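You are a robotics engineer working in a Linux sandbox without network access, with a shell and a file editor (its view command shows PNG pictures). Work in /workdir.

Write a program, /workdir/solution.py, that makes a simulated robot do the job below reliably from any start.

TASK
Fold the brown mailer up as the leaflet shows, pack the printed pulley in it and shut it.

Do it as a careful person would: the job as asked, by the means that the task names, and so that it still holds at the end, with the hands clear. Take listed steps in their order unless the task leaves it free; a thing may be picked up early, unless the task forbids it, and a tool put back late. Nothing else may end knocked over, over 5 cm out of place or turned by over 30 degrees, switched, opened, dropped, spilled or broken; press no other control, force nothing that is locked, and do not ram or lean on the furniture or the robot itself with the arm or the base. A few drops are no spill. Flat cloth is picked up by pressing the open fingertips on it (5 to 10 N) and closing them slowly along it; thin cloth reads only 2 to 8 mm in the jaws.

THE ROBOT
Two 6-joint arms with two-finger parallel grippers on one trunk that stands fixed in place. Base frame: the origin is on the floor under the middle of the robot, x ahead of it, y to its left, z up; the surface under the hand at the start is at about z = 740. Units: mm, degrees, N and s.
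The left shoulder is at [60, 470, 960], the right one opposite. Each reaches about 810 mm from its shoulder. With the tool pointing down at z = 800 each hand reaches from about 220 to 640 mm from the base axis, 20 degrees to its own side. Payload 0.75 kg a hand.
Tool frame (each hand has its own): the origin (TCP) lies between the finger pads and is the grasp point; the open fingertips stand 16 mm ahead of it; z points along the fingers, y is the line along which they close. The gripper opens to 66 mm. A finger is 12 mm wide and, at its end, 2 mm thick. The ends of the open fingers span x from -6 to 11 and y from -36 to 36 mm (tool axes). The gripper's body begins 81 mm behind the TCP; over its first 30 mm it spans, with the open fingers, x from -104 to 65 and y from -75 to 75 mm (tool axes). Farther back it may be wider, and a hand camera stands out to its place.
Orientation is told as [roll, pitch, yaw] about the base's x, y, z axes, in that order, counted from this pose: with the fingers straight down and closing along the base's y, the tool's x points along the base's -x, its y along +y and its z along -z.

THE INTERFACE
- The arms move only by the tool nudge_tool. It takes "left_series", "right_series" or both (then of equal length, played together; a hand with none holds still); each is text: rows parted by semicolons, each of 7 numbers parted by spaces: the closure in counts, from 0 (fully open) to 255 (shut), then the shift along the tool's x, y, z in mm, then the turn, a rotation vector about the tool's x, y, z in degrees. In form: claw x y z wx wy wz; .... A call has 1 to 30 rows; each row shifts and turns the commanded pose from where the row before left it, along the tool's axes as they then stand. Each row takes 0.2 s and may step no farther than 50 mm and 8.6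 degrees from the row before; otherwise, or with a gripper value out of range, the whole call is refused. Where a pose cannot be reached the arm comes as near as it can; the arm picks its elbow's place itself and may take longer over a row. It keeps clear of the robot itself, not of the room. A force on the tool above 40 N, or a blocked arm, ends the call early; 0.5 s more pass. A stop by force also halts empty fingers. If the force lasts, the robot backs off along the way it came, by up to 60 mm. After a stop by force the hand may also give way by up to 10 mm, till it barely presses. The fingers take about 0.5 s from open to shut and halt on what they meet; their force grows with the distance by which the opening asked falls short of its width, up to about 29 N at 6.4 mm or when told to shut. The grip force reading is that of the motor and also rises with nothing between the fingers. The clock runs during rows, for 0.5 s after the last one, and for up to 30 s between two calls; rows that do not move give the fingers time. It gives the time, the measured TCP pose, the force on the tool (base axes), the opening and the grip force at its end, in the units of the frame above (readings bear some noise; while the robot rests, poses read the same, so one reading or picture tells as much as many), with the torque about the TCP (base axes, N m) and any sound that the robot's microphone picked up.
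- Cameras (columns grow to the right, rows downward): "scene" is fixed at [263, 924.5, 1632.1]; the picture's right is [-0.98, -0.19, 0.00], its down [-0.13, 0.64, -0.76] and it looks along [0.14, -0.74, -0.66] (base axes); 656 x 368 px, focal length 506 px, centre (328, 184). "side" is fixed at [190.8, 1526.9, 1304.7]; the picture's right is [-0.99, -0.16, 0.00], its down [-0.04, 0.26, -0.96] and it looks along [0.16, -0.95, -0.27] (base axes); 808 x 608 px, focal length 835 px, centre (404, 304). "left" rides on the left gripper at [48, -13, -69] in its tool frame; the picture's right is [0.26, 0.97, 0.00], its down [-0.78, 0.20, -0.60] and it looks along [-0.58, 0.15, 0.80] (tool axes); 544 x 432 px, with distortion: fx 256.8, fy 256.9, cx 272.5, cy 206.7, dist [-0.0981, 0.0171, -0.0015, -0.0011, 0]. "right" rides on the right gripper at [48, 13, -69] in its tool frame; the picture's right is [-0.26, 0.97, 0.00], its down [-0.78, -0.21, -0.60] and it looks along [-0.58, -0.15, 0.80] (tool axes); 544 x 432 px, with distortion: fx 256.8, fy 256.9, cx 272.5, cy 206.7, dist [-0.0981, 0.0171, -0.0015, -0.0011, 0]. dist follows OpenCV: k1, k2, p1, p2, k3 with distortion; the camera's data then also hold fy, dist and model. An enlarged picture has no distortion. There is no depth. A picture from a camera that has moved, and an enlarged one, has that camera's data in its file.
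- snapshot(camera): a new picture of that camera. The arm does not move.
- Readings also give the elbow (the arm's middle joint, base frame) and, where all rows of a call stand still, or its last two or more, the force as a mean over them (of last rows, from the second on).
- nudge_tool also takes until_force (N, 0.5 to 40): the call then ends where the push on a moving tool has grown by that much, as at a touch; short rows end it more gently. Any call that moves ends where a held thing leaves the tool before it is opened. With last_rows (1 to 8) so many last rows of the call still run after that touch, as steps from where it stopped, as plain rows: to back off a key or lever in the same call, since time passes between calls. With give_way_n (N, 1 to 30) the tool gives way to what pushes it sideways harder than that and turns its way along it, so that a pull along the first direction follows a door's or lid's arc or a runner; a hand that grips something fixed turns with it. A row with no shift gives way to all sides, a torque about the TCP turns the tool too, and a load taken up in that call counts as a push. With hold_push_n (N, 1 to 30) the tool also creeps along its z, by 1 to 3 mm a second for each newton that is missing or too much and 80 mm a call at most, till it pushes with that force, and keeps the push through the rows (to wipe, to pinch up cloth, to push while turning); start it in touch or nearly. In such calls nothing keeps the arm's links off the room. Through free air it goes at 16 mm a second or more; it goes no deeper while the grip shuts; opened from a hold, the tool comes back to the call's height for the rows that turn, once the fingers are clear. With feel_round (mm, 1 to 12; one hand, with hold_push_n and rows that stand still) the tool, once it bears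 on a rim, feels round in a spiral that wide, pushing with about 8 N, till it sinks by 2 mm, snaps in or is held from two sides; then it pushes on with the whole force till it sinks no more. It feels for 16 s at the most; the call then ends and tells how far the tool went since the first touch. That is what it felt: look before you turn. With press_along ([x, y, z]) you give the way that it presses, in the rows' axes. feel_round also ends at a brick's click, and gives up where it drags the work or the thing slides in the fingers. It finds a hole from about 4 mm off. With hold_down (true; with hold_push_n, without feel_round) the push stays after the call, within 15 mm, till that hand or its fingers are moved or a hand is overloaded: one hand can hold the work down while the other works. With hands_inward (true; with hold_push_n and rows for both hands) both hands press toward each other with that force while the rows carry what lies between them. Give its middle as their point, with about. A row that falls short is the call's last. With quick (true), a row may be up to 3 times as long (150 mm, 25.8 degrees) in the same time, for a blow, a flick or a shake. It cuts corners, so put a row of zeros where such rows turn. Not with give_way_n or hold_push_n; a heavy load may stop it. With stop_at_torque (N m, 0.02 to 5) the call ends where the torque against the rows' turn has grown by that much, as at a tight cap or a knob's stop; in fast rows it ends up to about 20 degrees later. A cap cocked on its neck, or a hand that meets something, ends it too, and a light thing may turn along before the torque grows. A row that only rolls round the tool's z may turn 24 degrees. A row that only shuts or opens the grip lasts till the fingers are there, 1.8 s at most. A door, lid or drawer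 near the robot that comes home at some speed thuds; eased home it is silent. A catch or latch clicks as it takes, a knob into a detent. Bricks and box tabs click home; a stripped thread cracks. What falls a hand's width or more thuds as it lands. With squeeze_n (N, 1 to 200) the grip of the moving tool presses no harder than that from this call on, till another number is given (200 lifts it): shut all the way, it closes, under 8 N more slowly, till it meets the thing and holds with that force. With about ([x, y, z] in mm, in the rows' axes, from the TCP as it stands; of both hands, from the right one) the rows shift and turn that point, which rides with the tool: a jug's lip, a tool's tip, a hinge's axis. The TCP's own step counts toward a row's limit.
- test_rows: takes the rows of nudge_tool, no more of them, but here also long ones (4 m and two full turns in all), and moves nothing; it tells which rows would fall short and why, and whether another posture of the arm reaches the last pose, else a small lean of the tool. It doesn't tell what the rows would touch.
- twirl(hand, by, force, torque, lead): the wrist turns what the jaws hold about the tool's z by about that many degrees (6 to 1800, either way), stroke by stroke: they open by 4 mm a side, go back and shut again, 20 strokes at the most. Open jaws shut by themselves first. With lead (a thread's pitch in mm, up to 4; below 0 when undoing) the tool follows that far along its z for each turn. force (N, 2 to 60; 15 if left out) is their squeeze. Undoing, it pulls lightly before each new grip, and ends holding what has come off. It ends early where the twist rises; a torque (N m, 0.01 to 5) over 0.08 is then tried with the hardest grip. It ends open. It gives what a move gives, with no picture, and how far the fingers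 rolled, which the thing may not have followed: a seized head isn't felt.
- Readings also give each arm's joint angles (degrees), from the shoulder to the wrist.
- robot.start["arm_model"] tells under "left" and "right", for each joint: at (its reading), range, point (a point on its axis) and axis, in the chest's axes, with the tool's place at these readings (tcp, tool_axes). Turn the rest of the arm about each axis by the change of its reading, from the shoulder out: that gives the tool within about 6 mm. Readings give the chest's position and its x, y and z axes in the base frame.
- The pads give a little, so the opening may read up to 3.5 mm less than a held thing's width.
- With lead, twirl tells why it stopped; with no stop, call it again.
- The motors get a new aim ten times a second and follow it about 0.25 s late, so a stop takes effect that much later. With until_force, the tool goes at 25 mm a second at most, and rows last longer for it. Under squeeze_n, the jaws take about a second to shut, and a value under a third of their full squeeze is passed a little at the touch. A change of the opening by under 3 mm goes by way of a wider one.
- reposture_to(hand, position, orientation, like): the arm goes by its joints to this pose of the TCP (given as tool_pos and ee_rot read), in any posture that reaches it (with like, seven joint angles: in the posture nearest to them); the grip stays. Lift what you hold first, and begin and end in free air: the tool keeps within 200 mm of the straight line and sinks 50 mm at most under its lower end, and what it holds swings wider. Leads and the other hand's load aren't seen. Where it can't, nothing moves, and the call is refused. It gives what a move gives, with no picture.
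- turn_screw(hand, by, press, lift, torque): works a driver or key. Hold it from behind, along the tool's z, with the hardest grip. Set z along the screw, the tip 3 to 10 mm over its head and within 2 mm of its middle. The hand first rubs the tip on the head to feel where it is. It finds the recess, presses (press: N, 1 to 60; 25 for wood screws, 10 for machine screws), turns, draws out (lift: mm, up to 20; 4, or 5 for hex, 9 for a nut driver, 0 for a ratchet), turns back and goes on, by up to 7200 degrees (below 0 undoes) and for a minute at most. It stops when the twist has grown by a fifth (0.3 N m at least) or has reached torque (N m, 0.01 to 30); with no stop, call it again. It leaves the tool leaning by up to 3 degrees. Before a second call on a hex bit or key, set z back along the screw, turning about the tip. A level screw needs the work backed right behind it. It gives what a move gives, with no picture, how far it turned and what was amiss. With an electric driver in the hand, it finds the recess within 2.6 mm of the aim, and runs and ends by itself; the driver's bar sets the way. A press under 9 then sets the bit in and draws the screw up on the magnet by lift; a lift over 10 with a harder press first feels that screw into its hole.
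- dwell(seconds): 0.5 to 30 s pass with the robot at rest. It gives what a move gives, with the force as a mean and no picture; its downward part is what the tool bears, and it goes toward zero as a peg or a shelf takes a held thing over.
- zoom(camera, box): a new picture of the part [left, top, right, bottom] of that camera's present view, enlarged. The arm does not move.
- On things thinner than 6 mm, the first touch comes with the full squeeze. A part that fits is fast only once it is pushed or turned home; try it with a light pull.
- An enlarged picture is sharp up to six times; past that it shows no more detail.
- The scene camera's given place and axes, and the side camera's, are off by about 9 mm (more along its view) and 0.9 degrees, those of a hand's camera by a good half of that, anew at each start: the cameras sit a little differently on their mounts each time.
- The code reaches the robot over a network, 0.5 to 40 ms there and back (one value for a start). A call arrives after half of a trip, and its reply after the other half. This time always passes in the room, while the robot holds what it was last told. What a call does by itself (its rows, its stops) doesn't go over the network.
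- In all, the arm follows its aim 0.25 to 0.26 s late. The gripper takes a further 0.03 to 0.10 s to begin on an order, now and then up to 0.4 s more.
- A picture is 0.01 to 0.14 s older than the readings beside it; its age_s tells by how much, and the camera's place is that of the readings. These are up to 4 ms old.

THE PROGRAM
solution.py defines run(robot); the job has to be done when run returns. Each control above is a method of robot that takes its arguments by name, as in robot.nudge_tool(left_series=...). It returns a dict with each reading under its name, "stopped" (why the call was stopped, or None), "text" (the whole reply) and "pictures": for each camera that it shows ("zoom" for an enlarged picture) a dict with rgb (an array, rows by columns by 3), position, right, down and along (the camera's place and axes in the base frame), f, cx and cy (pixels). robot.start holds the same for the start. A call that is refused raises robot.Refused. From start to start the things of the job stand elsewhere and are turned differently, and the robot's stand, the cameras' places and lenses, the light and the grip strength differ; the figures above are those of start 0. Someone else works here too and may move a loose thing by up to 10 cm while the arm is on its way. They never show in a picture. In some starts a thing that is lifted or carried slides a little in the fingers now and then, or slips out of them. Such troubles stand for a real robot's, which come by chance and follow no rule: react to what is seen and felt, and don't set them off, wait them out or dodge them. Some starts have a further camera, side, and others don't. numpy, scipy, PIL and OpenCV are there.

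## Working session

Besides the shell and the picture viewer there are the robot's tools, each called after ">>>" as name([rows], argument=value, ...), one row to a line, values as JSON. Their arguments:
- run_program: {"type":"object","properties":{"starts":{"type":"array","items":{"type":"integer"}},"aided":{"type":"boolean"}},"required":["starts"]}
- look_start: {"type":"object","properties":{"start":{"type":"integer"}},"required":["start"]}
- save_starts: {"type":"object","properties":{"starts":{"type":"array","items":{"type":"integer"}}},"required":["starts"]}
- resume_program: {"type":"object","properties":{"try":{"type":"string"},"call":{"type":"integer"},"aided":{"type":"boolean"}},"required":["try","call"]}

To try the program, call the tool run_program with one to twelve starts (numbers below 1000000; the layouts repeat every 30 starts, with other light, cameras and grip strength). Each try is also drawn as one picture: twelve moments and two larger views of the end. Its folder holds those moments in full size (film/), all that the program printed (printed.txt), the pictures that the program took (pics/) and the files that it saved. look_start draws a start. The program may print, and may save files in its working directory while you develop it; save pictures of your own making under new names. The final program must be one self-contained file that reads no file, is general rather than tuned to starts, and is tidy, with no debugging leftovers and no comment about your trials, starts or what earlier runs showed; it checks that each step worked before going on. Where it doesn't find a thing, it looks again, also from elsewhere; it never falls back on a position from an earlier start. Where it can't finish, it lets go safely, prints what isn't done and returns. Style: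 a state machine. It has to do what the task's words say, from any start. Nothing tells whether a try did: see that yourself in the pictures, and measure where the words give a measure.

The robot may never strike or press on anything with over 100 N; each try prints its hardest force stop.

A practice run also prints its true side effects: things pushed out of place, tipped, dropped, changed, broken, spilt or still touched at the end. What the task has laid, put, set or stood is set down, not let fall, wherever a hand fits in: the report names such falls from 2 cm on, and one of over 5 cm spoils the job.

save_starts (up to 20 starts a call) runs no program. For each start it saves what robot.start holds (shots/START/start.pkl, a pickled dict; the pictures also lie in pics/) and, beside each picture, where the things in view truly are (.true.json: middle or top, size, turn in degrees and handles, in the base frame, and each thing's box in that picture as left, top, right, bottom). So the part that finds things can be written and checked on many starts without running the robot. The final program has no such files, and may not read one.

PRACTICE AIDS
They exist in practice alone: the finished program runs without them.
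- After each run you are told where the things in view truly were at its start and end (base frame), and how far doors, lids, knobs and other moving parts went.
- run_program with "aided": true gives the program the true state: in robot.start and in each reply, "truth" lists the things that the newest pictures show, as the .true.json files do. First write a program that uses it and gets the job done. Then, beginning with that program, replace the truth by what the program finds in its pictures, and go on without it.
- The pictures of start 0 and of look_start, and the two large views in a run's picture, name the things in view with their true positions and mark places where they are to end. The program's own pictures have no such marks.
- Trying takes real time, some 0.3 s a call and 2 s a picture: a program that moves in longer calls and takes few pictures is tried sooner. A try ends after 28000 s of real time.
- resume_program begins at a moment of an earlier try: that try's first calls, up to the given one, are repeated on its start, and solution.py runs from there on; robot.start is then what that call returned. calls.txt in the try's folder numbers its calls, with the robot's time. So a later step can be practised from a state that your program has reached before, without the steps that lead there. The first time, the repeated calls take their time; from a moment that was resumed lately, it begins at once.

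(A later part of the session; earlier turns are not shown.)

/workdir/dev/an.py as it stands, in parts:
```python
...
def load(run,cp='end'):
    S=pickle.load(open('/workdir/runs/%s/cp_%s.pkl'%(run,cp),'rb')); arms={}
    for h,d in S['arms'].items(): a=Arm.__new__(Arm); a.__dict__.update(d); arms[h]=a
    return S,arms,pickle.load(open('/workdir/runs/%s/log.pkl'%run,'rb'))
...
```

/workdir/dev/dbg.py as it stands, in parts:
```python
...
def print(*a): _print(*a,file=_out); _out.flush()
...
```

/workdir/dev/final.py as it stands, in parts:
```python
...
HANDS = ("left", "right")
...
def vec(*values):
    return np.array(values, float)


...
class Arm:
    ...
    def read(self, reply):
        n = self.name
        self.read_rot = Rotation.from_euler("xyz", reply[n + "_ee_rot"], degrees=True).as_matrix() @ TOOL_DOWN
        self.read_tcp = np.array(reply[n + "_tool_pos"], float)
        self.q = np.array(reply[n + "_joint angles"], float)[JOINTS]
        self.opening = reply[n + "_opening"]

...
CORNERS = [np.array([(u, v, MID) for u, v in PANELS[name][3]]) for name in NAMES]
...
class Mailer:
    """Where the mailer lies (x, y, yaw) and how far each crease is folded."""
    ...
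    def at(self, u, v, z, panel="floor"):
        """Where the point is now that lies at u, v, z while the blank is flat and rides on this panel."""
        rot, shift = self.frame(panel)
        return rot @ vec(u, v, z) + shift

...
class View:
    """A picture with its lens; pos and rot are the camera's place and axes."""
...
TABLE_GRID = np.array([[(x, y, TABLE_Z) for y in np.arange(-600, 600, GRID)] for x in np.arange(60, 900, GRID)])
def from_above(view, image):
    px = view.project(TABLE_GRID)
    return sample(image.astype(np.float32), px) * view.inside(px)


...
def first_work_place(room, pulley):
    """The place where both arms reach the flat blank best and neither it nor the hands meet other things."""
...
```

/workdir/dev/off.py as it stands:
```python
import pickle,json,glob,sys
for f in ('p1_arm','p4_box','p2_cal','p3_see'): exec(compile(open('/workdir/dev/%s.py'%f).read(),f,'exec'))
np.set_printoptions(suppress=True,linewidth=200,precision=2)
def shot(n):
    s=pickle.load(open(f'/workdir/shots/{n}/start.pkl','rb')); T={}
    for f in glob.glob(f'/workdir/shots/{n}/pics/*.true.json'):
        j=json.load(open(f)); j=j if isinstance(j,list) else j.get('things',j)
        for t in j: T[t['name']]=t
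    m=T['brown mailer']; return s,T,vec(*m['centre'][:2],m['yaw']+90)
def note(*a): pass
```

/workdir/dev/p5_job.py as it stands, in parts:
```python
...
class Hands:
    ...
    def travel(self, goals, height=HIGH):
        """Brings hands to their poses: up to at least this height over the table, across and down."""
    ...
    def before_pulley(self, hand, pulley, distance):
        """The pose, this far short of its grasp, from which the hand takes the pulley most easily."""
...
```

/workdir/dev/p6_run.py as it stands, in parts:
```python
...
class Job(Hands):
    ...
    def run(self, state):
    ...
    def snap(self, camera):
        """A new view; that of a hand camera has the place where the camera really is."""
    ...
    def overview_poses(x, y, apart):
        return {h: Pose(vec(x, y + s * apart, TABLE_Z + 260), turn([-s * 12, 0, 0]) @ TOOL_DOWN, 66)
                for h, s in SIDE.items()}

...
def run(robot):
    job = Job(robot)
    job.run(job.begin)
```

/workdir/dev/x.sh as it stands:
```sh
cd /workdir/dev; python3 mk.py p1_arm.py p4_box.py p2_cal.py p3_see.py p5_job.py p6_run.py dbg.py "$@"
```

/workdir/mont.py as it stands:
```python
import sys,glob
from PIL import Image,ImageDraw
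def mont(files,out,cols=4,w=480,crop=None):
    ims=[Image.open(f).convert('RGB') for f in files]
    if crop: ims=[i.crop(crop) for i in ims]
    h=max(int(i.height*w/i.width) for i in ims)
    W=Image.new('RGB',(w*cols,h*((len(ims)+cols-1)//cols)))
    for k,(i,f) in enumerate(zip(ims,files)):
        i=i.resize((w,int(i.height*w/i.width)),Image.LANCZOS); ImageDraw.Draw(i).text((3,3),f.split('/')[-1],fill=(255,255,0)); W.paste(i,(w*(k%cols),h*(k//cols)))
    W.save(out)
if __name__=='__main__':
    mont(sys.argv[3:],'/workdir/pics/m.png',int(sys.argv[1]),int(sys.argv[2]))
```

```bash
cd /workdir; cat > dev/lay.py <<'E'
import json,glob,numpy as np
names=set()
for s in range(30):
    T={}
    for f in glob.glob('/workdir/shots/%d/pics/*.true.json'%s):
        d=json.load(open(f)); d=d if isinstance(d,list) else d.get('things',d)
        for t in d: T[t['name']]=t
    names|={n for n in T if 'brown' not in n}
    m=T['brown mailer']; yaw=m['yaw']+90; c=np.array(m['centre'][:2]); R=np.array([[np.cos(np.radians(yaw)),-np.sin(np.radians(yaw))],[np.sin(np.radians(yaw)),np.cos(np.radians(yaw))]])
    o='%2d box %4d %4d %4d'%(s,*c,yaw)
    p=T.get('printed pulley')
    if p: o+=' pulley %4d %4d (u,v %4d %4d)'%(*p['centre'][:2],*((np.array(p['centre'][:2])-c)@R))
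    for n,t in T.items():
        if 'brown' not in n and 'pulley' not in n: o+=' | %s %s %s %s'%(n,[int(x) for x in t.get('centre',t.get('top'))[:2]],t.get('yaw'),t.get('size'))
    print(o)
E
python3 dev/lay.py; cat dev/wp.py | head -40; ls -d runs/*/room.pkl | wc -l
```

```text
 0 box  392  -29  -20 pulley  548  286 (u,v   38  349) | order tray [548, 286] 83.0 [130.0, 110.0, 10.0]
 1 box  393   18   -6 pulley  562  301 (u,v  138  299)
 2 box  368   38  -11 pulley  513  294 (u,v   93  278) | order tray [513, 294] -5.0 [130.0, 110.0, 10.0]
 3 box  394  -90   -5 pulley  688  227 (u,v  265  341)
 4 box  387   31   22 pulley  435  298 (u,v  144  229) | order tray [435, 298] 10.0 [130.0, 110.0, 10.0]
 5 box  295   33    3 pulley  517  298 (u,v  235  253) | order tray [517, 298] -118.0 [130.0, 110.0, 10.0]
 6 box  353   70  -32 pulley  520  292 (u,v   23  276)
 7 box  300 -136  -27 pulley  533   20 (u,v  136  244) | mailer leaflet [561, -530] -123.0 [420.0, 193.0, 265.0]
 8 box  370  -92  -50 pulley  593  118 (u,v  -17  305)
 9 box  330   -1    0 pulley  509  341 (u,v  179  342) | order tray [509, 341] -36.0 [130.0, 110.0, 10.0]
10 box  298   44    3 pulley  494  281 (u,v  208  226) | order tray [494, 281] 41.0 [130.0, 110.0, 10.0]
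11 box  282   23  -24 pulley  491  320 (u,v   70  356) | order tray [491, 320] -172.0 [130.0, 110.0, 10.0]
12 box  352   64    9 pulley  443  292 (u,v  125  210) | order tray [443, 292] -129.0 [130.0, 110.0, 10.0]
13 box  365  -38   -2 pulley  452  310 (u,v   74  350)
14 box  257   -7   -2 pulley  449  318 (u,v  180  331) | order tray [449, 318] 101.0 [130.0, 110.0, 10.0]
15 box  260   38   15 pulley  498  308 (u,v  299  199) | order tray [498, 308] -69.0 [130.0, 110.0, 10.0]
16 box  355   66    8 pulley  345  341 (u,v   28  273) | order tray [345, 341] 176.0 [130.0, 110.0, 10.0]
17 box  356  -59  -13 pulley  495  294 (u,v   56  375) | order tray [495, 294] 131.0 [130.0, 110.0, 10.0]
18 box  300  -10  -16 pulley  296  298 (u,v  -88  294) | order tray [296, 298] 68.0 [130.0, 110.0, 10.0]
19 box  362  -54    3 pulley  619  280 (u,v  274  320)
20 box  357  -19  -27 pulley  414  328 (u,v -106  335) | order tray [414, 328] -119.0 [130.0, 110.0, 10.0]
21 box  364   36  -36 pulley  525  319 (u,v  -36  323)
22 box  347   40   19 pulley  471  317 (u,v  207  221) | order tray [471, 317] 126.0 [130.0, 110.0, 10.0]
23 box  293 -116  -33 pulley  562   -2 (u,v  163  242) | mailer leaflet [585, -446] -141.0 [420.0, 193.0, 265.0]
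24 box  330 -137  -43 pulley  589  -88 (u,v  156  212) | mailer leaflet [619, -458] -142.0 [420.0, 193.0, 265.0]
25 box  388  -71  -10 pulley  549  281 (u,v   97  374)
26 box  322   39   -3 pulley  530  319 (u,v  193  290) | order tray [530, 319] 142.0 [130.0, 110.0, 10.0]
27 box  309  -34   16 pulley  479  302 (u,v  256  276) | order tray [479, 302] -27.0 [130.0, 110.0, 10.0]
28 box  377  -27  -16 pulley  546  304 (u,v   71  364)
29 box  389  -64  -76 pulley  644   92 (u,v  -89  285)
exec(open('/workdir/dev/off.py').read())
import glob,time
for d in sorted(glob.glob('/workdir/runs/'+sys.argv[1])):
    try: room=pickle.load(open(d+'/room.pkl','rb'))
    except Exception: continue
    l=[l for l in open(d+'/out.txt') if l.startswith('work')][0]; p=vec(*map(float,l.rsplit('[',1)[1].strip(' ]\n').split()))
    t=time.time(); A=first_work_place(room,p); print(d[-11:],p,A,leading_hand(A),last_work_place(room,A),'%.1fs'%(time.time()-t))
106
```

```bash
cd /workdir; python3 mont.py 3 600 shots/24/pics/000_scene.png shots/23/pics/000_scene.png shots/29/pics/000_scene.png runs/088_start24/pics/455_scene.png shots/7/pics/000_scene.png shots/8/pics/000_scene.png
```

```text
(no output)
```

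View /workdir/pics/m.png

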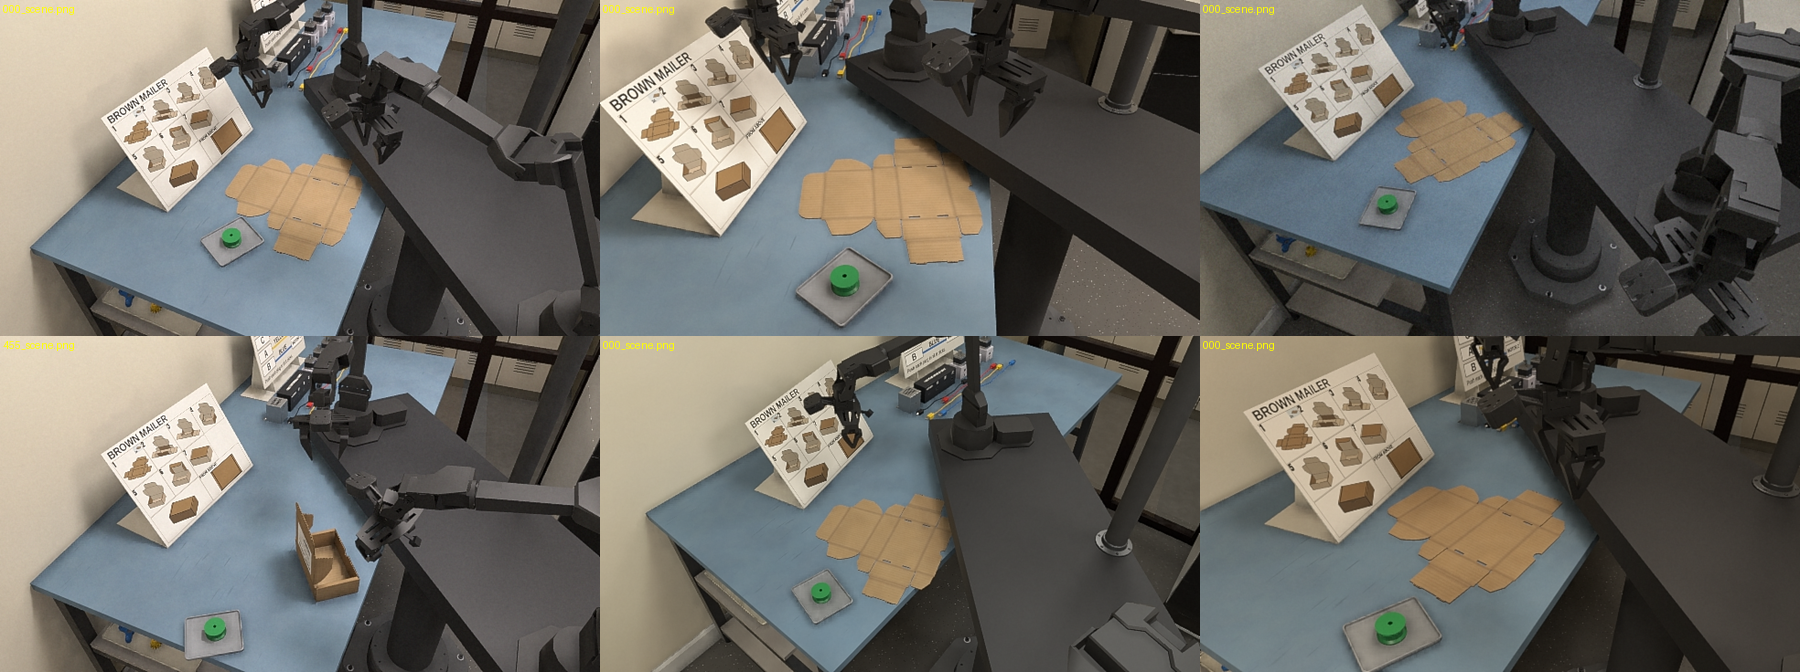

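```bash
cd /workdir/dev; sed -n 1,90p p2_cal.py; sed -n 1,46p p3_see.py; sed -n 172,183p p3_see.py; cat off.py rm.py; cat > e14.py <<'E'
def exp():
    J.choose=lambda: None
    J.run(J.begin)
    for h in HANDS:
        J.travel({h: J.before_pulley(h, J.pulley, 170)}, 150); J.snap(h)
        J.travel({h: J.overview_poses(330,0,230)[h]})
E
sh x.sh e14.py
```

```text
# ---------------------------------------------------------------- cameras

class View:
    """A picture with its lens; pos and rot are the camera's place and axes."""

    def __init__(self, picture):
        self.rgb = picture["rgb"]
        self.height, self.width = self.rgb.shape[:2]
        self.focal = vec(picture["f"], picture.get("fy", picture["f"]))
        self.centre = vec(picture["cx"], picture["cy"]) - 0.5
        self.dist = np.array(picture.get("dist", np.zeros(5)), float)
        self.pos = np.array(picture["position"], float)
        self.rot = nearest_rotation(np.column_stack([picture[k] for k in ("right", "down", "along")]))
        self.hand = self.q = None
        smooth = cv2.GaussianBlur(self.rgb.astype(np.float32), (0, 0), 0.7)
        red, green, blue = np.log(smooth + 4).transpose(2, 0, 1)
        self.bright, self.shade = smooth.max(2), (red + green) / 2
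        self.green = green - np.maximum(red, blue)
        cool = (red - blue)[(self.bright > 70) & (red < blue + 0.02) & (self.green < 0.1)]
        table = np.median(cool[cool < np.percentile(cool, 20) + 0.12]) if cool.size > 2000 else -0.22
        self.tint = (red - blue - table) / 0.76         # 0 on the blue table, 1 on the brown card
        dark = (self.bright < 75) & (np.abs(cv2.blur(self.tint, (3, 3)) - 0.42) < 0.27)
        self.robot = cv2.dilate(cv2.erode(dark.astype(np.uint8), np.ones((4, 4))), np.ones((11, 11)))
        self.card = np.interp(self.tint, [0.2, 0.7, 0.85], [-1, -0.3, 1]) * (1 - self.robot) * (self.green < 0.1)

    def project(self, points, pose=None):
        pos, rot = pose or (self.pos, self.rot)
        d = (points - pos) @ rot
        depth = np.maximum(d[..., 2], 1e-3)
        x, y = d[..., 0] / depth, d[..., 1] / depth
        k1, k2, p1, p2, k3 = self.dist
        r2 = np.minimum(x * x + y * y, 4)
        gain = 1 + r2 * (k1 + r2 * (k2 + r2 * k3))
        xs, ys = np.clip(x, -2, 2), np.clip(y, -2, 2)
        bent = np.stack([x * gain + 2 * p1 * xs * ys + p2 * (r2 + 2 * xs * xs),
                         y * gain + p1 * (r2 + 2 * ys * ys) + 2 * p2 * xs * ys], -1)
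        return self.centre + self.focal * bent

    def inside(self, px, margin=4):
        return ((px[..., 0] > margin) & (px[..., 0] < self.width - 1 - margin)
                & (px[..., 1] > margin) & (px[..., 1] < self.height - 1 - margin))

    def clear_at(self, px):
        return self.inside(px) & (sample(self.robot, px, 0) == 0)

    def edge_normals(self, points, tangents, pose=None):
        px = self.project(points, pose)
        along = self.project(points + 0.3 * tangents, pose) - px
        normals = np.column_stack([along[:, 1], -along[:, 0]])
        return px, normals / (np.linalg.norm(normals, axis=1, keepdims=True) + 1e-9)


def sample(image, px, order=1):
    return map_coordinates(image, [px[..., 1], px[..., 0]], order=order, mode="nearest")


def find_steps(image, px, normals, reach, low, high):
    """Along each normal, where the picture (clipped to low..high) rises most, and by how much."""
    s = np.arange(-reach - 1, reach + 1.01, 0.5)
    profile = sample(image, px[:, None] + normals[:, None] * s[:, None])
    clipped = np.clip(profile, low, high)
    rise, slope, s = clipped[:, 4:] - clipped[:, :-4], profile[:, 4:] - profile[:, :-4], s[2:-2]
    best = ((rise + 0.1 * slope) * (1 - 0.4 * np.abs(s) / reach)).argmax(1)
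    rows = np.arange(len(px))
    weight = np.maximum(slope - 0.5 * slope[rows, best][:, None], 0) * (np.abs(s - s[best][:, None]) < 2.6)
    offset = (weight * s).sum(1) / (weight.sum(1) + 1e-9)
    return px + normals * offset[:, None], rise[rows, best]


def find_contrast(image, px, normals, reach):
    """Along each normal, where the picture changes most either way, and by how much."""
    s = np.arange(-reach - 1, reach + 1.01, 0.5)
    across = px[:, None] + normals[:, None] * s[:, None]
    profile = sum(sample(image, across + t * normals[:, None, ::-1] * vec(1, -1)) for t in (-2, 0, 2)) / 3
    change = np.abs(profile[:, 4:] - profile[:, :-4])
    return px + normals * s[2:-2][change.argmax(1)][:, None], change.max(1)


def robust(gaps, scale):
    """These gaps, shrunk so that far ones count little in a sum of squares."""
    return np.sign(gaps) * scale * np.sqrt(np.log1p((gaps / scale) ** 2))


# Edges of one finger that a hand camera sees against the background: ends (tool frame), samples.
FINGER_EDGES = (((8.9, 2.0, 15.5), (19.0, 24.0, -34.5), 14),
                ((-0.9, 0.0, 15.5), (8.9, 0.0, 15.5), 5),
                ((-19.0, 5.06, -34.5), (-0.9, 0.0, 15.5), 14))




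# ---------------------------------------------------------------- finding things

GRID = 4.0
TABLE_GRID = np.array([[(x, y, TABLE_Z) for y in np.arange(-600, 600, GRID)] for x in np.arange(60, 900, GRID)])


def from_above(view, image):
    px = view.project(TABLE_GRID)
    return sample(image.astype(np.float32), px) * view.inside(px)


def find_blank(view, yaws):
    """Roughly where this picture shows the flat blank, and how well (about 1 for all of it)."""
    evidence, found = from_above(view, view.card), []
    offsets = np.stack(np.meshgrid(*[np.arange(-75, 76) * GRID] * 2, indexing="ij"), -1)
    for yaw in yaws:
        shape = (panel_at(offsets @ turn([0, 0, yaw])[:2, :2]) >= 0).astype(np.float32)
        pattern = (2 * shape - cv2.dilate(shape, np.ones((11, 11)))) / shape.sum()
        score = cv2.filter2D(evidence, -1, pattern, borderType=cv2.BORDER_CONSTANT)
        found.append((vec(*TABLE_GRID.reshape(-1, 3)[score.argmax(), :2], yaw), score.max()))
    return max(found, key=lambda f: f[1])


def match_outline(view, place):
    """Points of the flat blank's outline, where the picture shows them, and the outline's normals there."""
    box, pos, rot = Mailer(place), view.pos, view.rot

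    def misfit(x):
        px = view.project(points[ok], (pos + x[:3], turn(x[3:]) @ rot))
        return np.r_[((px - hits[ok]) * normals[ok]).sum(1), x * vec(1, 1, 1, 2, 2, 2) * reach / 50]

    for reach in (20, 12, 7, 4, 3):
        _, flat, points, tangents, outline = box.edges_from(pos)
        px, normals = view.edge_normals(points, tangents, (pos, rot))
        hits, rise = find_steps(-view.tint, px, normals, reach, -1, 0)
        ok = outline & view.inside(px) & (rise > 0.25) & view.clear_at(hits)
        fit = least_squares(misfit, np.zeros(6), loss="cauchy", f_scale=reach / 6)
        pos, rot = pos + fit.x[:3], turn(fit.x[3:]) @ rot
    good = np.abs(fit.fun[:-6]) < 1
    note('match', view.hand, good.sum(), len(good))
    if good.sum() < max(40, 0.6 * len(good)):
        return None
    return flat[ok][good], hits[ok][good], normals[ok][good]

    return max(found, key=lambda f: f[1])


PULLEY_RADIUS, PULLEY_HEIGHT, TRAY_FLOOR = 24.0, 24.0, 4.0


def hull_middle(px):
    moments = cv2.moments(cv2.convexHull(px.astype(np.float32)))
    return vec(moments["m10"], moments["m01"]) / (moments["m00"] + 1e-9), moments["m00"]


def find_pulley(view):
import pickle,json,glob,sys
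for f in ('p1_arm','p4_box','p2_cal','p3_see'): exec(compile(open('/workdir/dev/%s.py'%f).read(),f,'exec'))
np.set_printoptions(suppress=True,linewidth=200,precision=2)
def shot(n):
    s=pickle.load(open(f'/workdir/shots/{n}/start.pkl','rb')); T={}
    for f in glob.glob(f'/workdir/shots/{n}/pics/*.true.json'):
        j=json.load(open(f)); j=j if isinstance(j,list) else j.get('things',j)
        for t in j: T[t['name']]=t
    m=T['brown mailer']; return s,T,vec(*m['centre'][:2],m['yaw']+90)
def note(*a): pass
exec(open('/workdir/dev/off.py').read())
d='/workdir/runs/'+sys.argv[1]; room=pickle.load(open(d+'/room.pkl','rb')); log={e[0]:e for e in pickle.load(open(d+'/log.pkl','rb'))}; K,_=pickle.load(open(d+'/views.pkl','rb'))
S=pickle.load(open(d+'/cp_end.pkl','rb')); ims=[]
k=[k for k in K if k['cam']=='scene'][0]; v=View(log[k['n']][3]['pictures']['scene'])
a=np.dstack([from_above(v,v.rgb[...,c]) for c in (2,1,0)]).astype(np.uint8); b=np.dstack([np.clip(128+room*3,0,255)]*3).astype(np.uint8)
for im in (a,b):
    im=cv2.resize(im,None,fx=2,fy=2); A=first_work_place(room,vec(*map(float,[l for l in open(d+'/out.txt') if l.startswith('work')][0].rsplit('[',1)[1].strip(' ]\n').split())))
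    for box,c in [(Mailer(A),c) for c in CORNERS]+[(Mailer(last_work_place(room,A)),CORNERS[0])]: cv2.polylines(im,[(((c@box.axes.T+box.at(0,0,0))[:,:2]-TABLE_GRID[0,0,:2])[:,::-1]/2).astype(np.int32)],True,(0,255,255))
    ims.append(im[::-1,::-1])
cv2.imwrite('/workdir/pics/m.png',np.hstack(ims))
```

>>> run_program(starts=[24,23,29,54], aided=true)

```text
start 24: the program ran to its end; ended at 61 s after 37 calls; force stops 0; side effects: none; picture: runs/090_start24/film.png
truly, at the start (base frame, mm): brown mailer middle [330.0, -137.0, 741.0], turned -133.0 degrees; printed pulley middle [589.0, -88.0, 756.0], turned -164.0 degrees; brown mailer inside top [333.0, -139.0, 743.0], turned -133.0 degrees; brown mailer right lid wing middle [382.0, -317.0, 741.0], turned to 0.0 degrees (shut 90.0, open 0.0); brown mailer tuck flap middle [502.0, -297.0, 741.0], turned to -0.0 degrees (shut 90.0, open 0.0); brown mailer lid middle [447.0, -245.0, 741.0], turned to -0.0 degrees (shut 90.0, open 0.0); mailer leaflet middle [619.0, -458.0, 873.0], turned -142.0 degrees; brown mailer right back ear middle [314.0, -270.0, 741.0], turned to 0.0 degrees (shut 90.0, open 0.0); brown mailer back wall middle [389.0, -192.0, 741.0], turned to -0.0 degrees (shut 90.0, open 0.0); brown mailer left lid wing middle [513.0, -176.0, 741.0], turned to 0.0 degrees (shut 90.0, open 0.0); brown mailer right outer wall middle [252.0, -221.0, 741.0], turned to -0.0 degrees (shut 90.0, open 0.0); brown mailer right wall top middle [232.0, -243.0, 741.0], turned to 0.0 degrees (shut 90.0, open 0.0); brown mailer left front ear middle [346.0, -3.0, 741.0], turned to -0.0 degrees (shut 90.0, open 0.0); brown mailer right inner wall middle [212.0, -264.0, 741.0], turned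 to 0.0 degrees (shut 90.0, open 0.0); brown mailer front wall middle [272.0, -82.0, 741.0], turned to 0.0 degrees (shut 90.0, open 0.0); brown mailer left outer wall middle [409.0, -53.0, 741.0], turned to -0.0 degrees (shut 90.0, open 0.0)
truly, at the end (base frame, mm): brown mailer middle [330.0, -137.0, 741.0], turned -133.0 degrees; printed pulley middle [589.0, -88.0, 756.0], turned -164.0 degrees; brown mailer inside top [333.0, -139.0, 743.0], turned -133.0 degrees; brown mailer right back ear middle [314.0, -270.0, 741.0], turned to 0.0 degrees (shut 90.0, open 0.0); brown mailer back wall middle [389.0, -192.0, 741.0], turned to -0.0 degrees (shut 90.0, open 0.0); brown mailer right outer wall middle [252.0, -221.0, 741.0], turned to -0.0 degrees (shut 90.0, open 0.0); brown mailer right lid wing middle [382.0, -317.0, 741.0], turned to 0.0 degrees (shut 90.0, open 0.0); brown mailer right wall top middle [232.0, -243.0, 741.0], turned to 0.0 degrees (shut 90.0, open 0.0); brown mailer lid middle [447.0, -245.0, 741.0], turned to -0.0 degrees (shut 90.0, open 0.0); brown mailer right inner wall middle [212.0, -264.0, 741.0], turned to 0.0 degrees (shut 90.0, open 0.0); brown mailer right front ear middle [198.0, -162.0, 741.0], turned to -0.0 degrees (shut 90.0, open 0.0); brown mailer front wall middle [272.0, -82.0, 741.0], turned to 0.0 degrees (shut 90.0, open 0.0); brown mailer left back ear middle [462.0, -111.0, 741.0], turned to 0.0 degrees (shut 90.0, open 0.0); brown mailer tuck flap middle [502.0, -297.0, 741.0], turned to -0.0 degrees (shut 90.0, open 0.0); brown mailer left lid wing middle [513.0, -176.0, 741.0], turned to 0.0 degrees (shut 90.0, open 0.0); brown mailer left outer wall middle [409.0, -53.0, 741.0], turned to -0.0 degrees (shut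 90.0, open 0.0)
truly, parts that move: brown mailer right lid wing turns from 90 (shut) to 0 (open) degrees: 0 at the start, 0 to 0 on the way, 0 at the end; brown mailer tuck flap turns from 90 (shut) to 0 (open) degrees: -0 at the start, -0 to -0 on the way, -0 at the end; brown mailer lid turns from 90 (shut) to 0 (open) degrees: -0 at the start, -0 to -0 on the way, -0 at the end; brown mailer right back ear turns from 90 (shut) to 0 (open) degrees: 0 at the start, 0 to 0 on the way, 0 at the end; brown mailer back wall turns from 90 (shut) to 0 (open) degrees: -0 at the start, -0 to -0 on the way, -0 at the end; brown mailer left lid wing turns from 90 (shut) to 0 (open) degrees: 0 at the start, 0 to 0 on the way, 0 at the end; brown mailer right outer wall turns from 90 (shut) to 0 (open) degrees: -0 at the start, -0 to -0 on the way, -0 at the end; brown mailer right wall top turns from 90 (shut) to 0 (open) degrees: 0 at the start, 0 to 0 on the way, 0 at the end

start 23: the program ran to its end; ended at 60 s after 37 calls; force stops 0; side effects: none; picture: runs/090_start23/film.png
truly, at the start (base frame, mm): brown mailer middle [293.0, -116.0, 741.0], turned -123.0 degrees; printed pulley middle [562.0, -2.0, 756.0], turned -166.0 degrees; brown mailer inside top [297.0, -118.0, 743.0], turned -123.0 degrees; mailer leaflet middle [585.0, -446.0, 873.0], turned -141.0 degrees; brown mailer tuck flap middle [490.0, -244.0, 741.0], turned to -0.0 degrees (shut 90.0, open 0.0); brown mailer right lid wing middle [375.0, -284.0, 741.0], turned to 0.0 degrees (shut 90.0, open 0.0); brown mailer lid middle [427.0, -203.0, 741.0], turned to -0.0 degrees (shut 90.0, open 0.0); brown mailer left inner wall middle [389.0, 30.0, 741.0], turned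 to 0.0 degrees (shut 90.0, open 0.0); brown mailer left wall top middle [373.0, 5.0, 741.0], turned to 0.0 degrees (shut 90.0, open 0.0); brown mailer left front ear middle [286.0, 18.0, 741.0], turned to -0.0 degrees (shut 90.0, open 0.0); brown mailer left outer wall middle [356.0, -20.0, 741.0], turned to -0.0 degrees (shut 90.0, open 0.0); brown mailer right back ear middle [300.0, -250.0, 741.0], turned to 0.0 degrees (shut 90.0, open 0.0); brown mailer left back ear middle [419.0, -68.0, 741.0], turned to 0.0 degrees (shut 90.0, open 0.0); brown mailer back wall middle [361.0, -160.0, 741.0], turned to -0.0 degrees (shut 90.0, open 0.0); brown mailer front wall middle [226.0, -72.0, 741.0], turned to 0.0 degrees (shut 90.0, open 0.0); brown mailer left lid wing middle [480.0, -123.0, 741.0], turned to 0.0 degrees (shut 90.0, open 0.0)
truly, at the end (base frame, mm): brown mailer middle [293.0, -116.0, 741.0], turned -123.0 degrees; printed pulley middle [562.0, -2.0, 756.0], turned -166.0 degrees; brown mailer inside top [297.0, -118.0, 743.0], turned -123.0 degrees; brown mailer right back ear middle [300.0, -250.0, 741.0], turned to 0.0 degrees (shut 90.0, open 0.0); brown mailer right lid wing middle [375.0, -284.0, 741.0], turned to 0.0 degrees (shut 90.0, open 0.0); brown mailer back wall middle [361.0, -160.0, 741.0], turned to -0.0 degrees (shut 90.0, open 0.0); brown mailer right outer wall middle [230.0, -212.0, 741.0], turned to -0.0 degrees (shut 90.0, open 0.0); brown mailer lid middle [427.0, -203.0, 741.0], turned to -0.0 degrees (shut 90.0, open 0.0); brown mailer right wall top middle [214.0, -237.0, 741.0], turned to 0.0 degrees (shut 90.0, open 0.0); brown mailer right inner wall middle [198.0, -262.0, 741.0], turned to 0.0 degrees (shut 90.0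, open 0.0); brown mailer tuck flap middle [490.0, -244.0, 741.0], turned to -0.0 degrees (shut 90.0, open 0.0); brown mailer right front ear middle [168.0, -163.0, 741.0], turned to -0.0 degrees (shut 90.0, open 0.0); brown mailer left lid wing middle [480.0, -123.0, 741.0], turned to 0.0 degrees (shut 90.0, open 0.0); brown mailer left back ear middle [419.0, -68.0, 741.0], turned to 0.0 degrees (shut 90.0, open 0.0); brown mailer front wall middle [226.0, -72.0, 741.0], turned to 0.0 degrees (shut 90.0, open 0.0); brown mailer left inner wall middle [389.0, 30.0, 741.0], turned to 0.0 degrees (shut 90.0, open 0.0)
truly, parts that move: brown mailer tuck flap turns from 90 (shut) to 0 (open) degrees: -0 at the start, -0 to -0 on the way, -0 at the end; brown mailer right lid wing turns from 90 (shut) to 0 (open) degrees: 0 at the start, 0 to 0 on the way, 0 at the end; brown mailer lid turns from 90 (shut) to 0 (open) degrees: -0 at the start, -0 to -0 on the way, -0 at the end; brown mailer left inner wall turns from 90 (shut) to 0 (open) degrees: 0 at the start, 0 to 0 on the way, 0 at the end; brown mailer left wall top turns from 90 (shut) to 0 (open) degrees: 0 at the start, 0 to 0 on the way, 0 at the end; brown mailer left front ear turns from 90 (shut) to 0 (open) degrees: -0 at the start, -0 to -0 on the way, -0 at the end; brown mailer left outer wall turns from 90 (shut) to 0 (open) degrees: -0 at the start, -0 to -0 on the way, -0 at the end; brown mailer right back ear turns from 90 (shut) to 0 (open) degrees: 0 at the start, 0 to 0 on the way, 0 at the end

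start 29: the program ran to its end; ended at 60 s after 37 calls; force stops 0; side effects: none; picture: runs/090_start29/film.png
truly, at the start (base frame, mm): brown mailer middle [389.0, -64.0, 741.0], turned -166.0 degrees; printed pulley middle [644.0, 92.0, 756.0], turned -124.0 degrees; brown mailer inside top [390.0, -67.0, 743.0], turned -166.0 degrees; brown mailer right lid wing middle [335.0, -243.0, 741.0], turned to 0.0 degrees (shut 90.0, open 0.0); brown mailer lid middle [428.0, -218.0, 741.0], turned to -0.0 degrees (shut 90.0, open 0.0); brown mailer right back ear middle [303.0, -167.0, 741.0], turned to 0.0 degrees (shut 90.0, open 0.0); brown mailer back wall middle [409.0, -142.0, 741.0], turned to -0.0 degrees (shut 90.0, open 0.0); brown mailer tuck flap middle [446.0, -291.0, 741.0], turned to -0.0 degrees (shut 90.0, open 0.0); brown mailer right outer wall middle [278.0, -91.0, 741.0], turned to -0.0 degrees (shut 90.0, open 0.0); brown mailer right wall top middle [249.0, -98.0, 741.0], turned to 0.0 degrees (shut 90.0, open 0.0); brown mailer left lid wing middle [521.0, -196.0, 741.0], turned to 0.0 degrees (shut 90.0, open 0.0); brown mailer left back ear middle [514.0, -114.0, 741.0], turned to 0.0 degrees (shut 90.0, open 0.0); brown mailer right inner wall middle [220.0, -106.0, 741.0], turned to 0.0 degrees (shut 90.0, open 0.0); brown mailer right front ear middle [265.0, -13.0, 741.0], turned to -0.0 degrees (shut 90.0, open 0.0); brown mailer left outer wall middle [501.0, -36.0, 741.0], turned to -0.0 degrees (shut 90.0, open 0.0); brown mailer front wall middle [370.0, 14.0, 741.0], turned to 0.0 degrees (shut 90.0, open 0.0)
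truly, at the end (base frame, mm): brown mailer middle [389.0, -64.0, 741.0], turned -166.0 degrees; printed pulley middle [644.0, 92.0, 756.0], turned -124.0 degrees; brown mailer inside top [390.0, -67.0, 743.0], turned -166.0 degrees; brown mailer right lid wing middle [335.0, -243.0, 741.0], turned to 0.0 degrees (shut 90.0, open 0.0); brown mailer right back ear middle [303.0, -167.0, 741.0], turned to 0.0 degrees (shut 90.0, open 0.0); brown mailer lid middle [428.0, -218.0, 741.0], turned to -0.0 degrees (shut 90.0, open 0.0); brown mailer back wall middle [409.0, -142.0, 741.0], turned to -0.0 degrees (shut 90.0, open 0.0); brown mailer tuck flap middle [446.0, -291.0, 741.0], turned to -0.0 degrees (shut 90.0, open 0.0); brown mailer right outer wall middle [278.0, -91.0, 741.0], turned to -0.0 degrees (shut 90.0, open 0.0); brown mailer right wall top middle [249.0, -98.0, 741.0], turned to 0.0 degrees (shut 90.0, open 0.0); brown mailer right inner wall middle [220.0, -106.0, 741.0], turned to 0.0 degrees (shut 90.0, open 0.0); brown mailer left lid wing middle [521.0, -196.0, 741.0], turned to 0.0 degrees (shut 90.0, open 0.0); brown mailer left back ear middle [514.0, -114.0, 741.0], turned to 0.0 degrees (shut 90.0, open 0.0); brown mailer front wall middle [370.0, 14.0, 741.0], turned to 0.0 degrees (shut 90.0, open 0.0); brown mailer right front ear middle [265.0, -13.0, 741.0], turned to -0.0 degrees (shut 90.0, open 0.0); brown mailer left front ear middle [475.0, 39.0, 741.0], turned to -0.0 degrees (shut 90.0, open 0.0)
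truly, parts that move: brown mailer right lid wing turns from 90 (shut) to 0 (open) degrees: 0 at the start, 0 to 0 on the way, 0 at the end; brown mailer lid turns from 90 (shut) to 0 (open) degrees: -0 at the start, -0 to -0 on the way, -0 at the end; brown mailer right back ear turns from 90 (shut) to 0 (open) degrees: 0 at the start, 0 to 0 on the way, 0 at the end; brown mailer back wall turns from 90 (shut) to 0 (open) degrees: -0 at the start, -0 to -0 on the way, -0 at the end; brown mailer tuck flap turns from 90 (shut) to 0 (open) degrees: -0 at the start, -0 to -0 on the way, -0 at the end; brown mailer right outer wall turns from 90 (shut) to 0 (open) degrees: -0 at the start, -0 to -0 on the way, -0 at the end; brown mailer right wall top turns from 90 (shut) to 0 (open) degrees: 0 at the start, 0 to 0 on the way, 0 at the end; brown mailer left lid wing turns from 90 (shut) to 0 (open) degrees: 0 at the start, 0 to 0 on the way, 0 at the end

start 54: the program ran to its end; ended at 62 s after 37 calls; force stops 0; side effects: none; picture: runs/090_start54/film.png
truly, at the start (base frame, mm): brown mailer middle [330.0, -137.0, 741.0], turned -133.0 degrees; printed pulley middle [589.0, -88.0, 756.0], turned -164.0 degrees; brown mailer inside top [333.0, -139.0, 743.0], turned -133.0 degrees; mailer leaflet middle [619.0, -458.0, 873.0], turned -142.0 degrees; brown mailer right lid wing middle [382.0, -317.0, 741.0], turned to 0.0 degrees (shut 90.0, open 0.0); brown mailer tuck flap middle [502.0, -297.0, 741.0], turned to -0.0 degrees (shut 90.0, open 0.0); brown mailer lid middle [447.0, -245.0, 741.0], turned to -0.0 degrees (shut 90.0, open 0.0); brown mailer right back ear middle [314.0, -270.0, 741.0], turned to 0.0 degrees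 (shut 90.0, open 0.0); brown mailer back wall middle [389.0, -192.0, 741.0], turned to -0.0 degrees (shut 90.0, open 0.0); brown mailer right wall top middle [232.0, -243.0, 741.0], turned to 0.0 degrees (shut 90.0, open 0.0); brown mailer right outer wall middle [252.0, -221.0, 741.0], turned to -0.0 degrees (shut 90.0, open 0.0); brown mailer right inner wall middle [212.0, -264.0, 741.0], turned to 0.0 degrees (shut 90.0, open 0.0); brown mailer left lid wing middle [513.0, -176.0, 741.0], turned to 0.0 degrees (shut 90.0, open 0.0); brown mailer left back ear middle [462.0, -111.0, 741.0], turned to 0.0 degrees (shut 90.0, open 0.0)
truly, at the end (base frame, mm): brown mailer middle [330.0, -137.0, 741.0], turned -133.0 degrees; printed pulley middle [589.0, -88.0, 756.0], turned -164.0 degrees; brown mailer inside top [333.0, -139.0, 743.0], turned -133.0 degrees; brown mailer right back ear middle [314.0, -270.0, 741.0], turned to 0.0 degrees (shut 90.0, open 0.0); brown mailer back wall middle [389.0, -192.0, 741.0], turned to -0.0 degrees (shut 90.0, open 0.0); brown mailer right outer wall middle [252.0, -221.0, 741.0], turned to -0.0 degrees (shut 90.0, open 0.0); brown mailer right lid wing middle [382.0, -317.0, 741.0], turned to 0.0 degrees (shut 90.0, open 0.0); brown mailer right wall top middle [232.0, -243.0, 741.0], turned to 0.0 degrees (shut 90.0, open 0.0); brown mailer lid middle [447.0, -245.0, 741.0], turned to -0.0 degrees (shut 90.0, open 0.0); brown mailer right inner wall middle [212.0, -264.0, 741.0], turned to 0.0 degrees (shut 90.0, open 0.0); brown mailer right front ear middle [198.0, -162.0, 741.0], turned to -0.0 degrees (shut 90.0, open 0.0); brown mailer front wall middle [272.0, -82.0, 741.0], turned to 0.0 degrees (shut 90.0,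 open 0.0); brown mailer left back ear middle [462.0, -111.0, 741.0], turned to 0.0 degrees (shut 90.0, open 0.0); brown mailer tuck flap middle [502.0, -297.0, 741.0], turned to -0.0 degrees (shut 90.0, open 0.0); brown mailer left lid wing middle [513.0, -176.0, 741.0], turned to 0.0 degrees (shut 90.0, open 0.0); brown mailer left outer wall middle [409.0, -53.0, 741.0], turned to -0.0 degrees (shut 90.0, open 0.0)
truly, parts that move: brown mailer right lid wing turns from 90 (shut) to 0 (open) degrees: 0 at the start, 0 to 0 on the way, 0 at the end; brown mailer tuck flap turns from 90 (shut) to 0 (open) degrees: -0 at the start, -0 to -0 on the way, -0 at the end; brown mailer lid turns from 90 (shut) to 0 (open) degrees: -0 at the start, -0 to -0 on the way, -0 at the end; brown mailer right back ear turns from 90 (shut) to 0 (open) degrees: 0 at the start, 0 to 0 on the way, 0 at the end; brown mailer back wall turns from 90 (shut) to 0 (open) degrees: -0 at the start, -0 to -0 on the way, -0 at the end; brown mailer right wall top turns from 90 (shut) to 0 (open) degrees: 0 at the start, 0 to 0 on the way, 0 at the end; brown mailer right outer wall turns from 90 (shut) to 0 (open) degrees: -0 at the start, -0 to -0 on the way, -0 at the end; brown mailer right inner wall turns from 90 (shut) to 0 (open) degrees: 0 at the start, 0 to 0 on the way, 0 at the end
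```

```bash
cd /workdir/dev; cp old/v63/final.py ../solution.py; grep -h '^work' ../runs/090*/out.txt; for s in 7 8; do for d in ../runs/08[0-7]*; do n=${d##*start}; [ $((n%30)) = $s ] && [ -f $d/room.pkl ] && echo $d $(grep -h '^work' $d/out.txt); done; done
cat > rm2.py <<'E'
exec(open('/workdir/dev/off.py').read())
def load(run):
    d='/workdir/runs/'+run; room=pickle.load(open(d+'/room.pkl','rb')); log={e[0]:e for e in pickle.load(open(d+'/log.pkl','rb'))}; K,_=pickle.load(open(d+'/views.pkl','rb'))
    out=open(d+'/out.txt').read().split('\n'); w=[i for i,l in enumerate(out) if l.startswith('work')][0]
    pulley=vec(*map(float,out[w].rsplit('[',1)[1].strip(' ]\n').split()))
    start=vec(*json.loads('['+[l for l in out[:w] if l.startswith('cal')][-1].split('[')[1].split(']')[0]+']'))
    views=[]
    for k in K:
        v=View(log[k['n']][3]['pictures'][k['cam']]); v.pos,v.rot,v.q=k['pos'],k['rot'],k['q']; v.hand=k['cam'] if k['cam'] in HANDS else None; v.n=k['n']; views.append(v)
        if k['n']>45: break
    return room,pulley,start,views
def P(p): return ((p[:,:2]-TABLE_GRID[0,0,:2])[:,::-1]/2).astype(np.int32)
def draw(im,place,col):
    box=Mailer(place)
    for c in CORNERS: cv2.polylines(im,[P(c@box.axes.T+box.at(0,0,0))],True,col)
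if __name__=='__main__':
    cols=[]
    for run in sys.argv[1:]:
        room,pulley,start,views=load(run); v=views[0]
        a=np.dstack([from_above(v,v.rgb[...,c]) for c in (2,1,0)]).astype(np.uint8); b=np.dstack([np.clip(128+room*3,0,255)]*3).astype(np.uint8); ims=[]
        A=first_work_place(room,pulley)
        for im in (a,b):
            im=cv2.resize(im,None,fx=2,fy=2); draw(im,A,(0,0,255)); draw(im,start,(0,200,0)); ims.append(im[::-1,::-1])
        cols.append(np.vstack(ims))
    cv2.imwrite('/workdir/pics/m.png',np.hstack(cols))
E
python3 rm2.py 090_start24 090_start23 090_start29
```

```text
work [array([352, -190, -1.0]), array([364, -20, -5])] [571 -6 744]
work [array([364, -40, -11]), array([364, -20, -5])] [590 -92 744]
work [array([376, -35, -11]), array([364, -20, -5])] [648 96 744]
work [array([372, -35, -11]), array([364, -20, -5])] [588 -89 744]
../runs/082_start187 work [array([352, -175, -1.0]), array([364, -25, -5])] [534 22 744]
../runs/085_start127 work [array([360, -165, -3.0]), array([364, -25, -5])] [534 25 744]
../runs/085_start187 work [array([364, -165, -5]), array([364, -25, -5])] [537 21 744]
../runs/086_start187 work [array([352, -175, -1.0]), array([364, -25, -5])] [535 22 744]
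../runs/085_start98 work [array([364, -35, -9]), array([364, -20, -5])] [594 119 744]
../runs/087_start90008 work [array([372, -35, -9]), array([364, -20, -5])] [593 120 744]
```

View /workdir/pics/m.png

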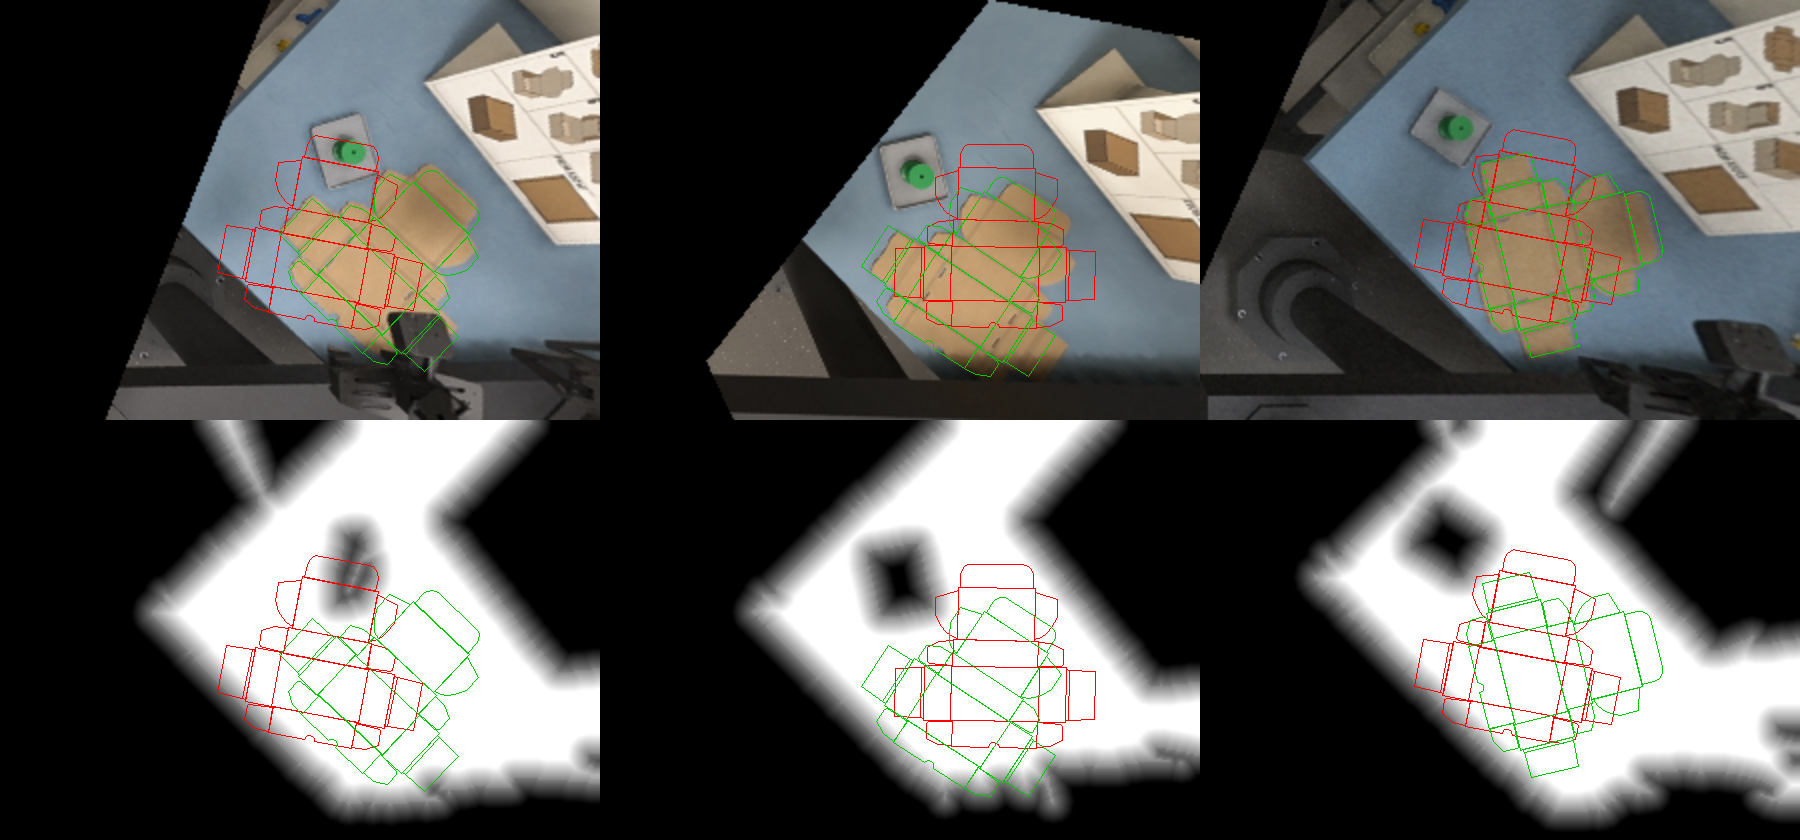

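```bash
cd /workdir; ls runs/090_start24/pics | tail -16 | tr '\n' ' '; python3 mont.py 3 600 runs/090_start24/pics/031_left.png runs/090_start24/pics/034_right.png runs/090_start54/pics/031_left.png runs/090_start54/pics/034_right.png runs/090_start23/pics/031_left.png runs/090_start29/pics/031_left.png
```

```text
028_left.json 028_left.png 029_right.json 029_right.png 033_left.json 033_left.png 034_right.json 034_right.png 037_left.json 037_left.png 041_right.json 041_right.png 043_zoom.json 043_zoom.png 044_zoom.json 044_zoom.png Traceback (most recent call last):
  File "/workdir/mont.py", line 12, in <module>
    mont(sys.argv[3:],'/workdir/pics/m.png',int(sys.argv[1]),int(sys.argv[2]))
    ~~~~^^^^^^^^^^^^^^^^^^^^^^^^^^^^^^^^^^^^^^^^^^^^^^^^^^^^^^^^^^^^^^^^^^^^^^
  File "/workdir/mont.py", line 4, in mont
    ims=[Image.open(f).convert('RGB') for f in files]
         ~~~~~~~~~~^^^
    fp = builtins.open(filename, "rb")
FileNotFoundError: [Errno 2] No such file or directory: 'runs/090_start24/pics/031_left.png'
```

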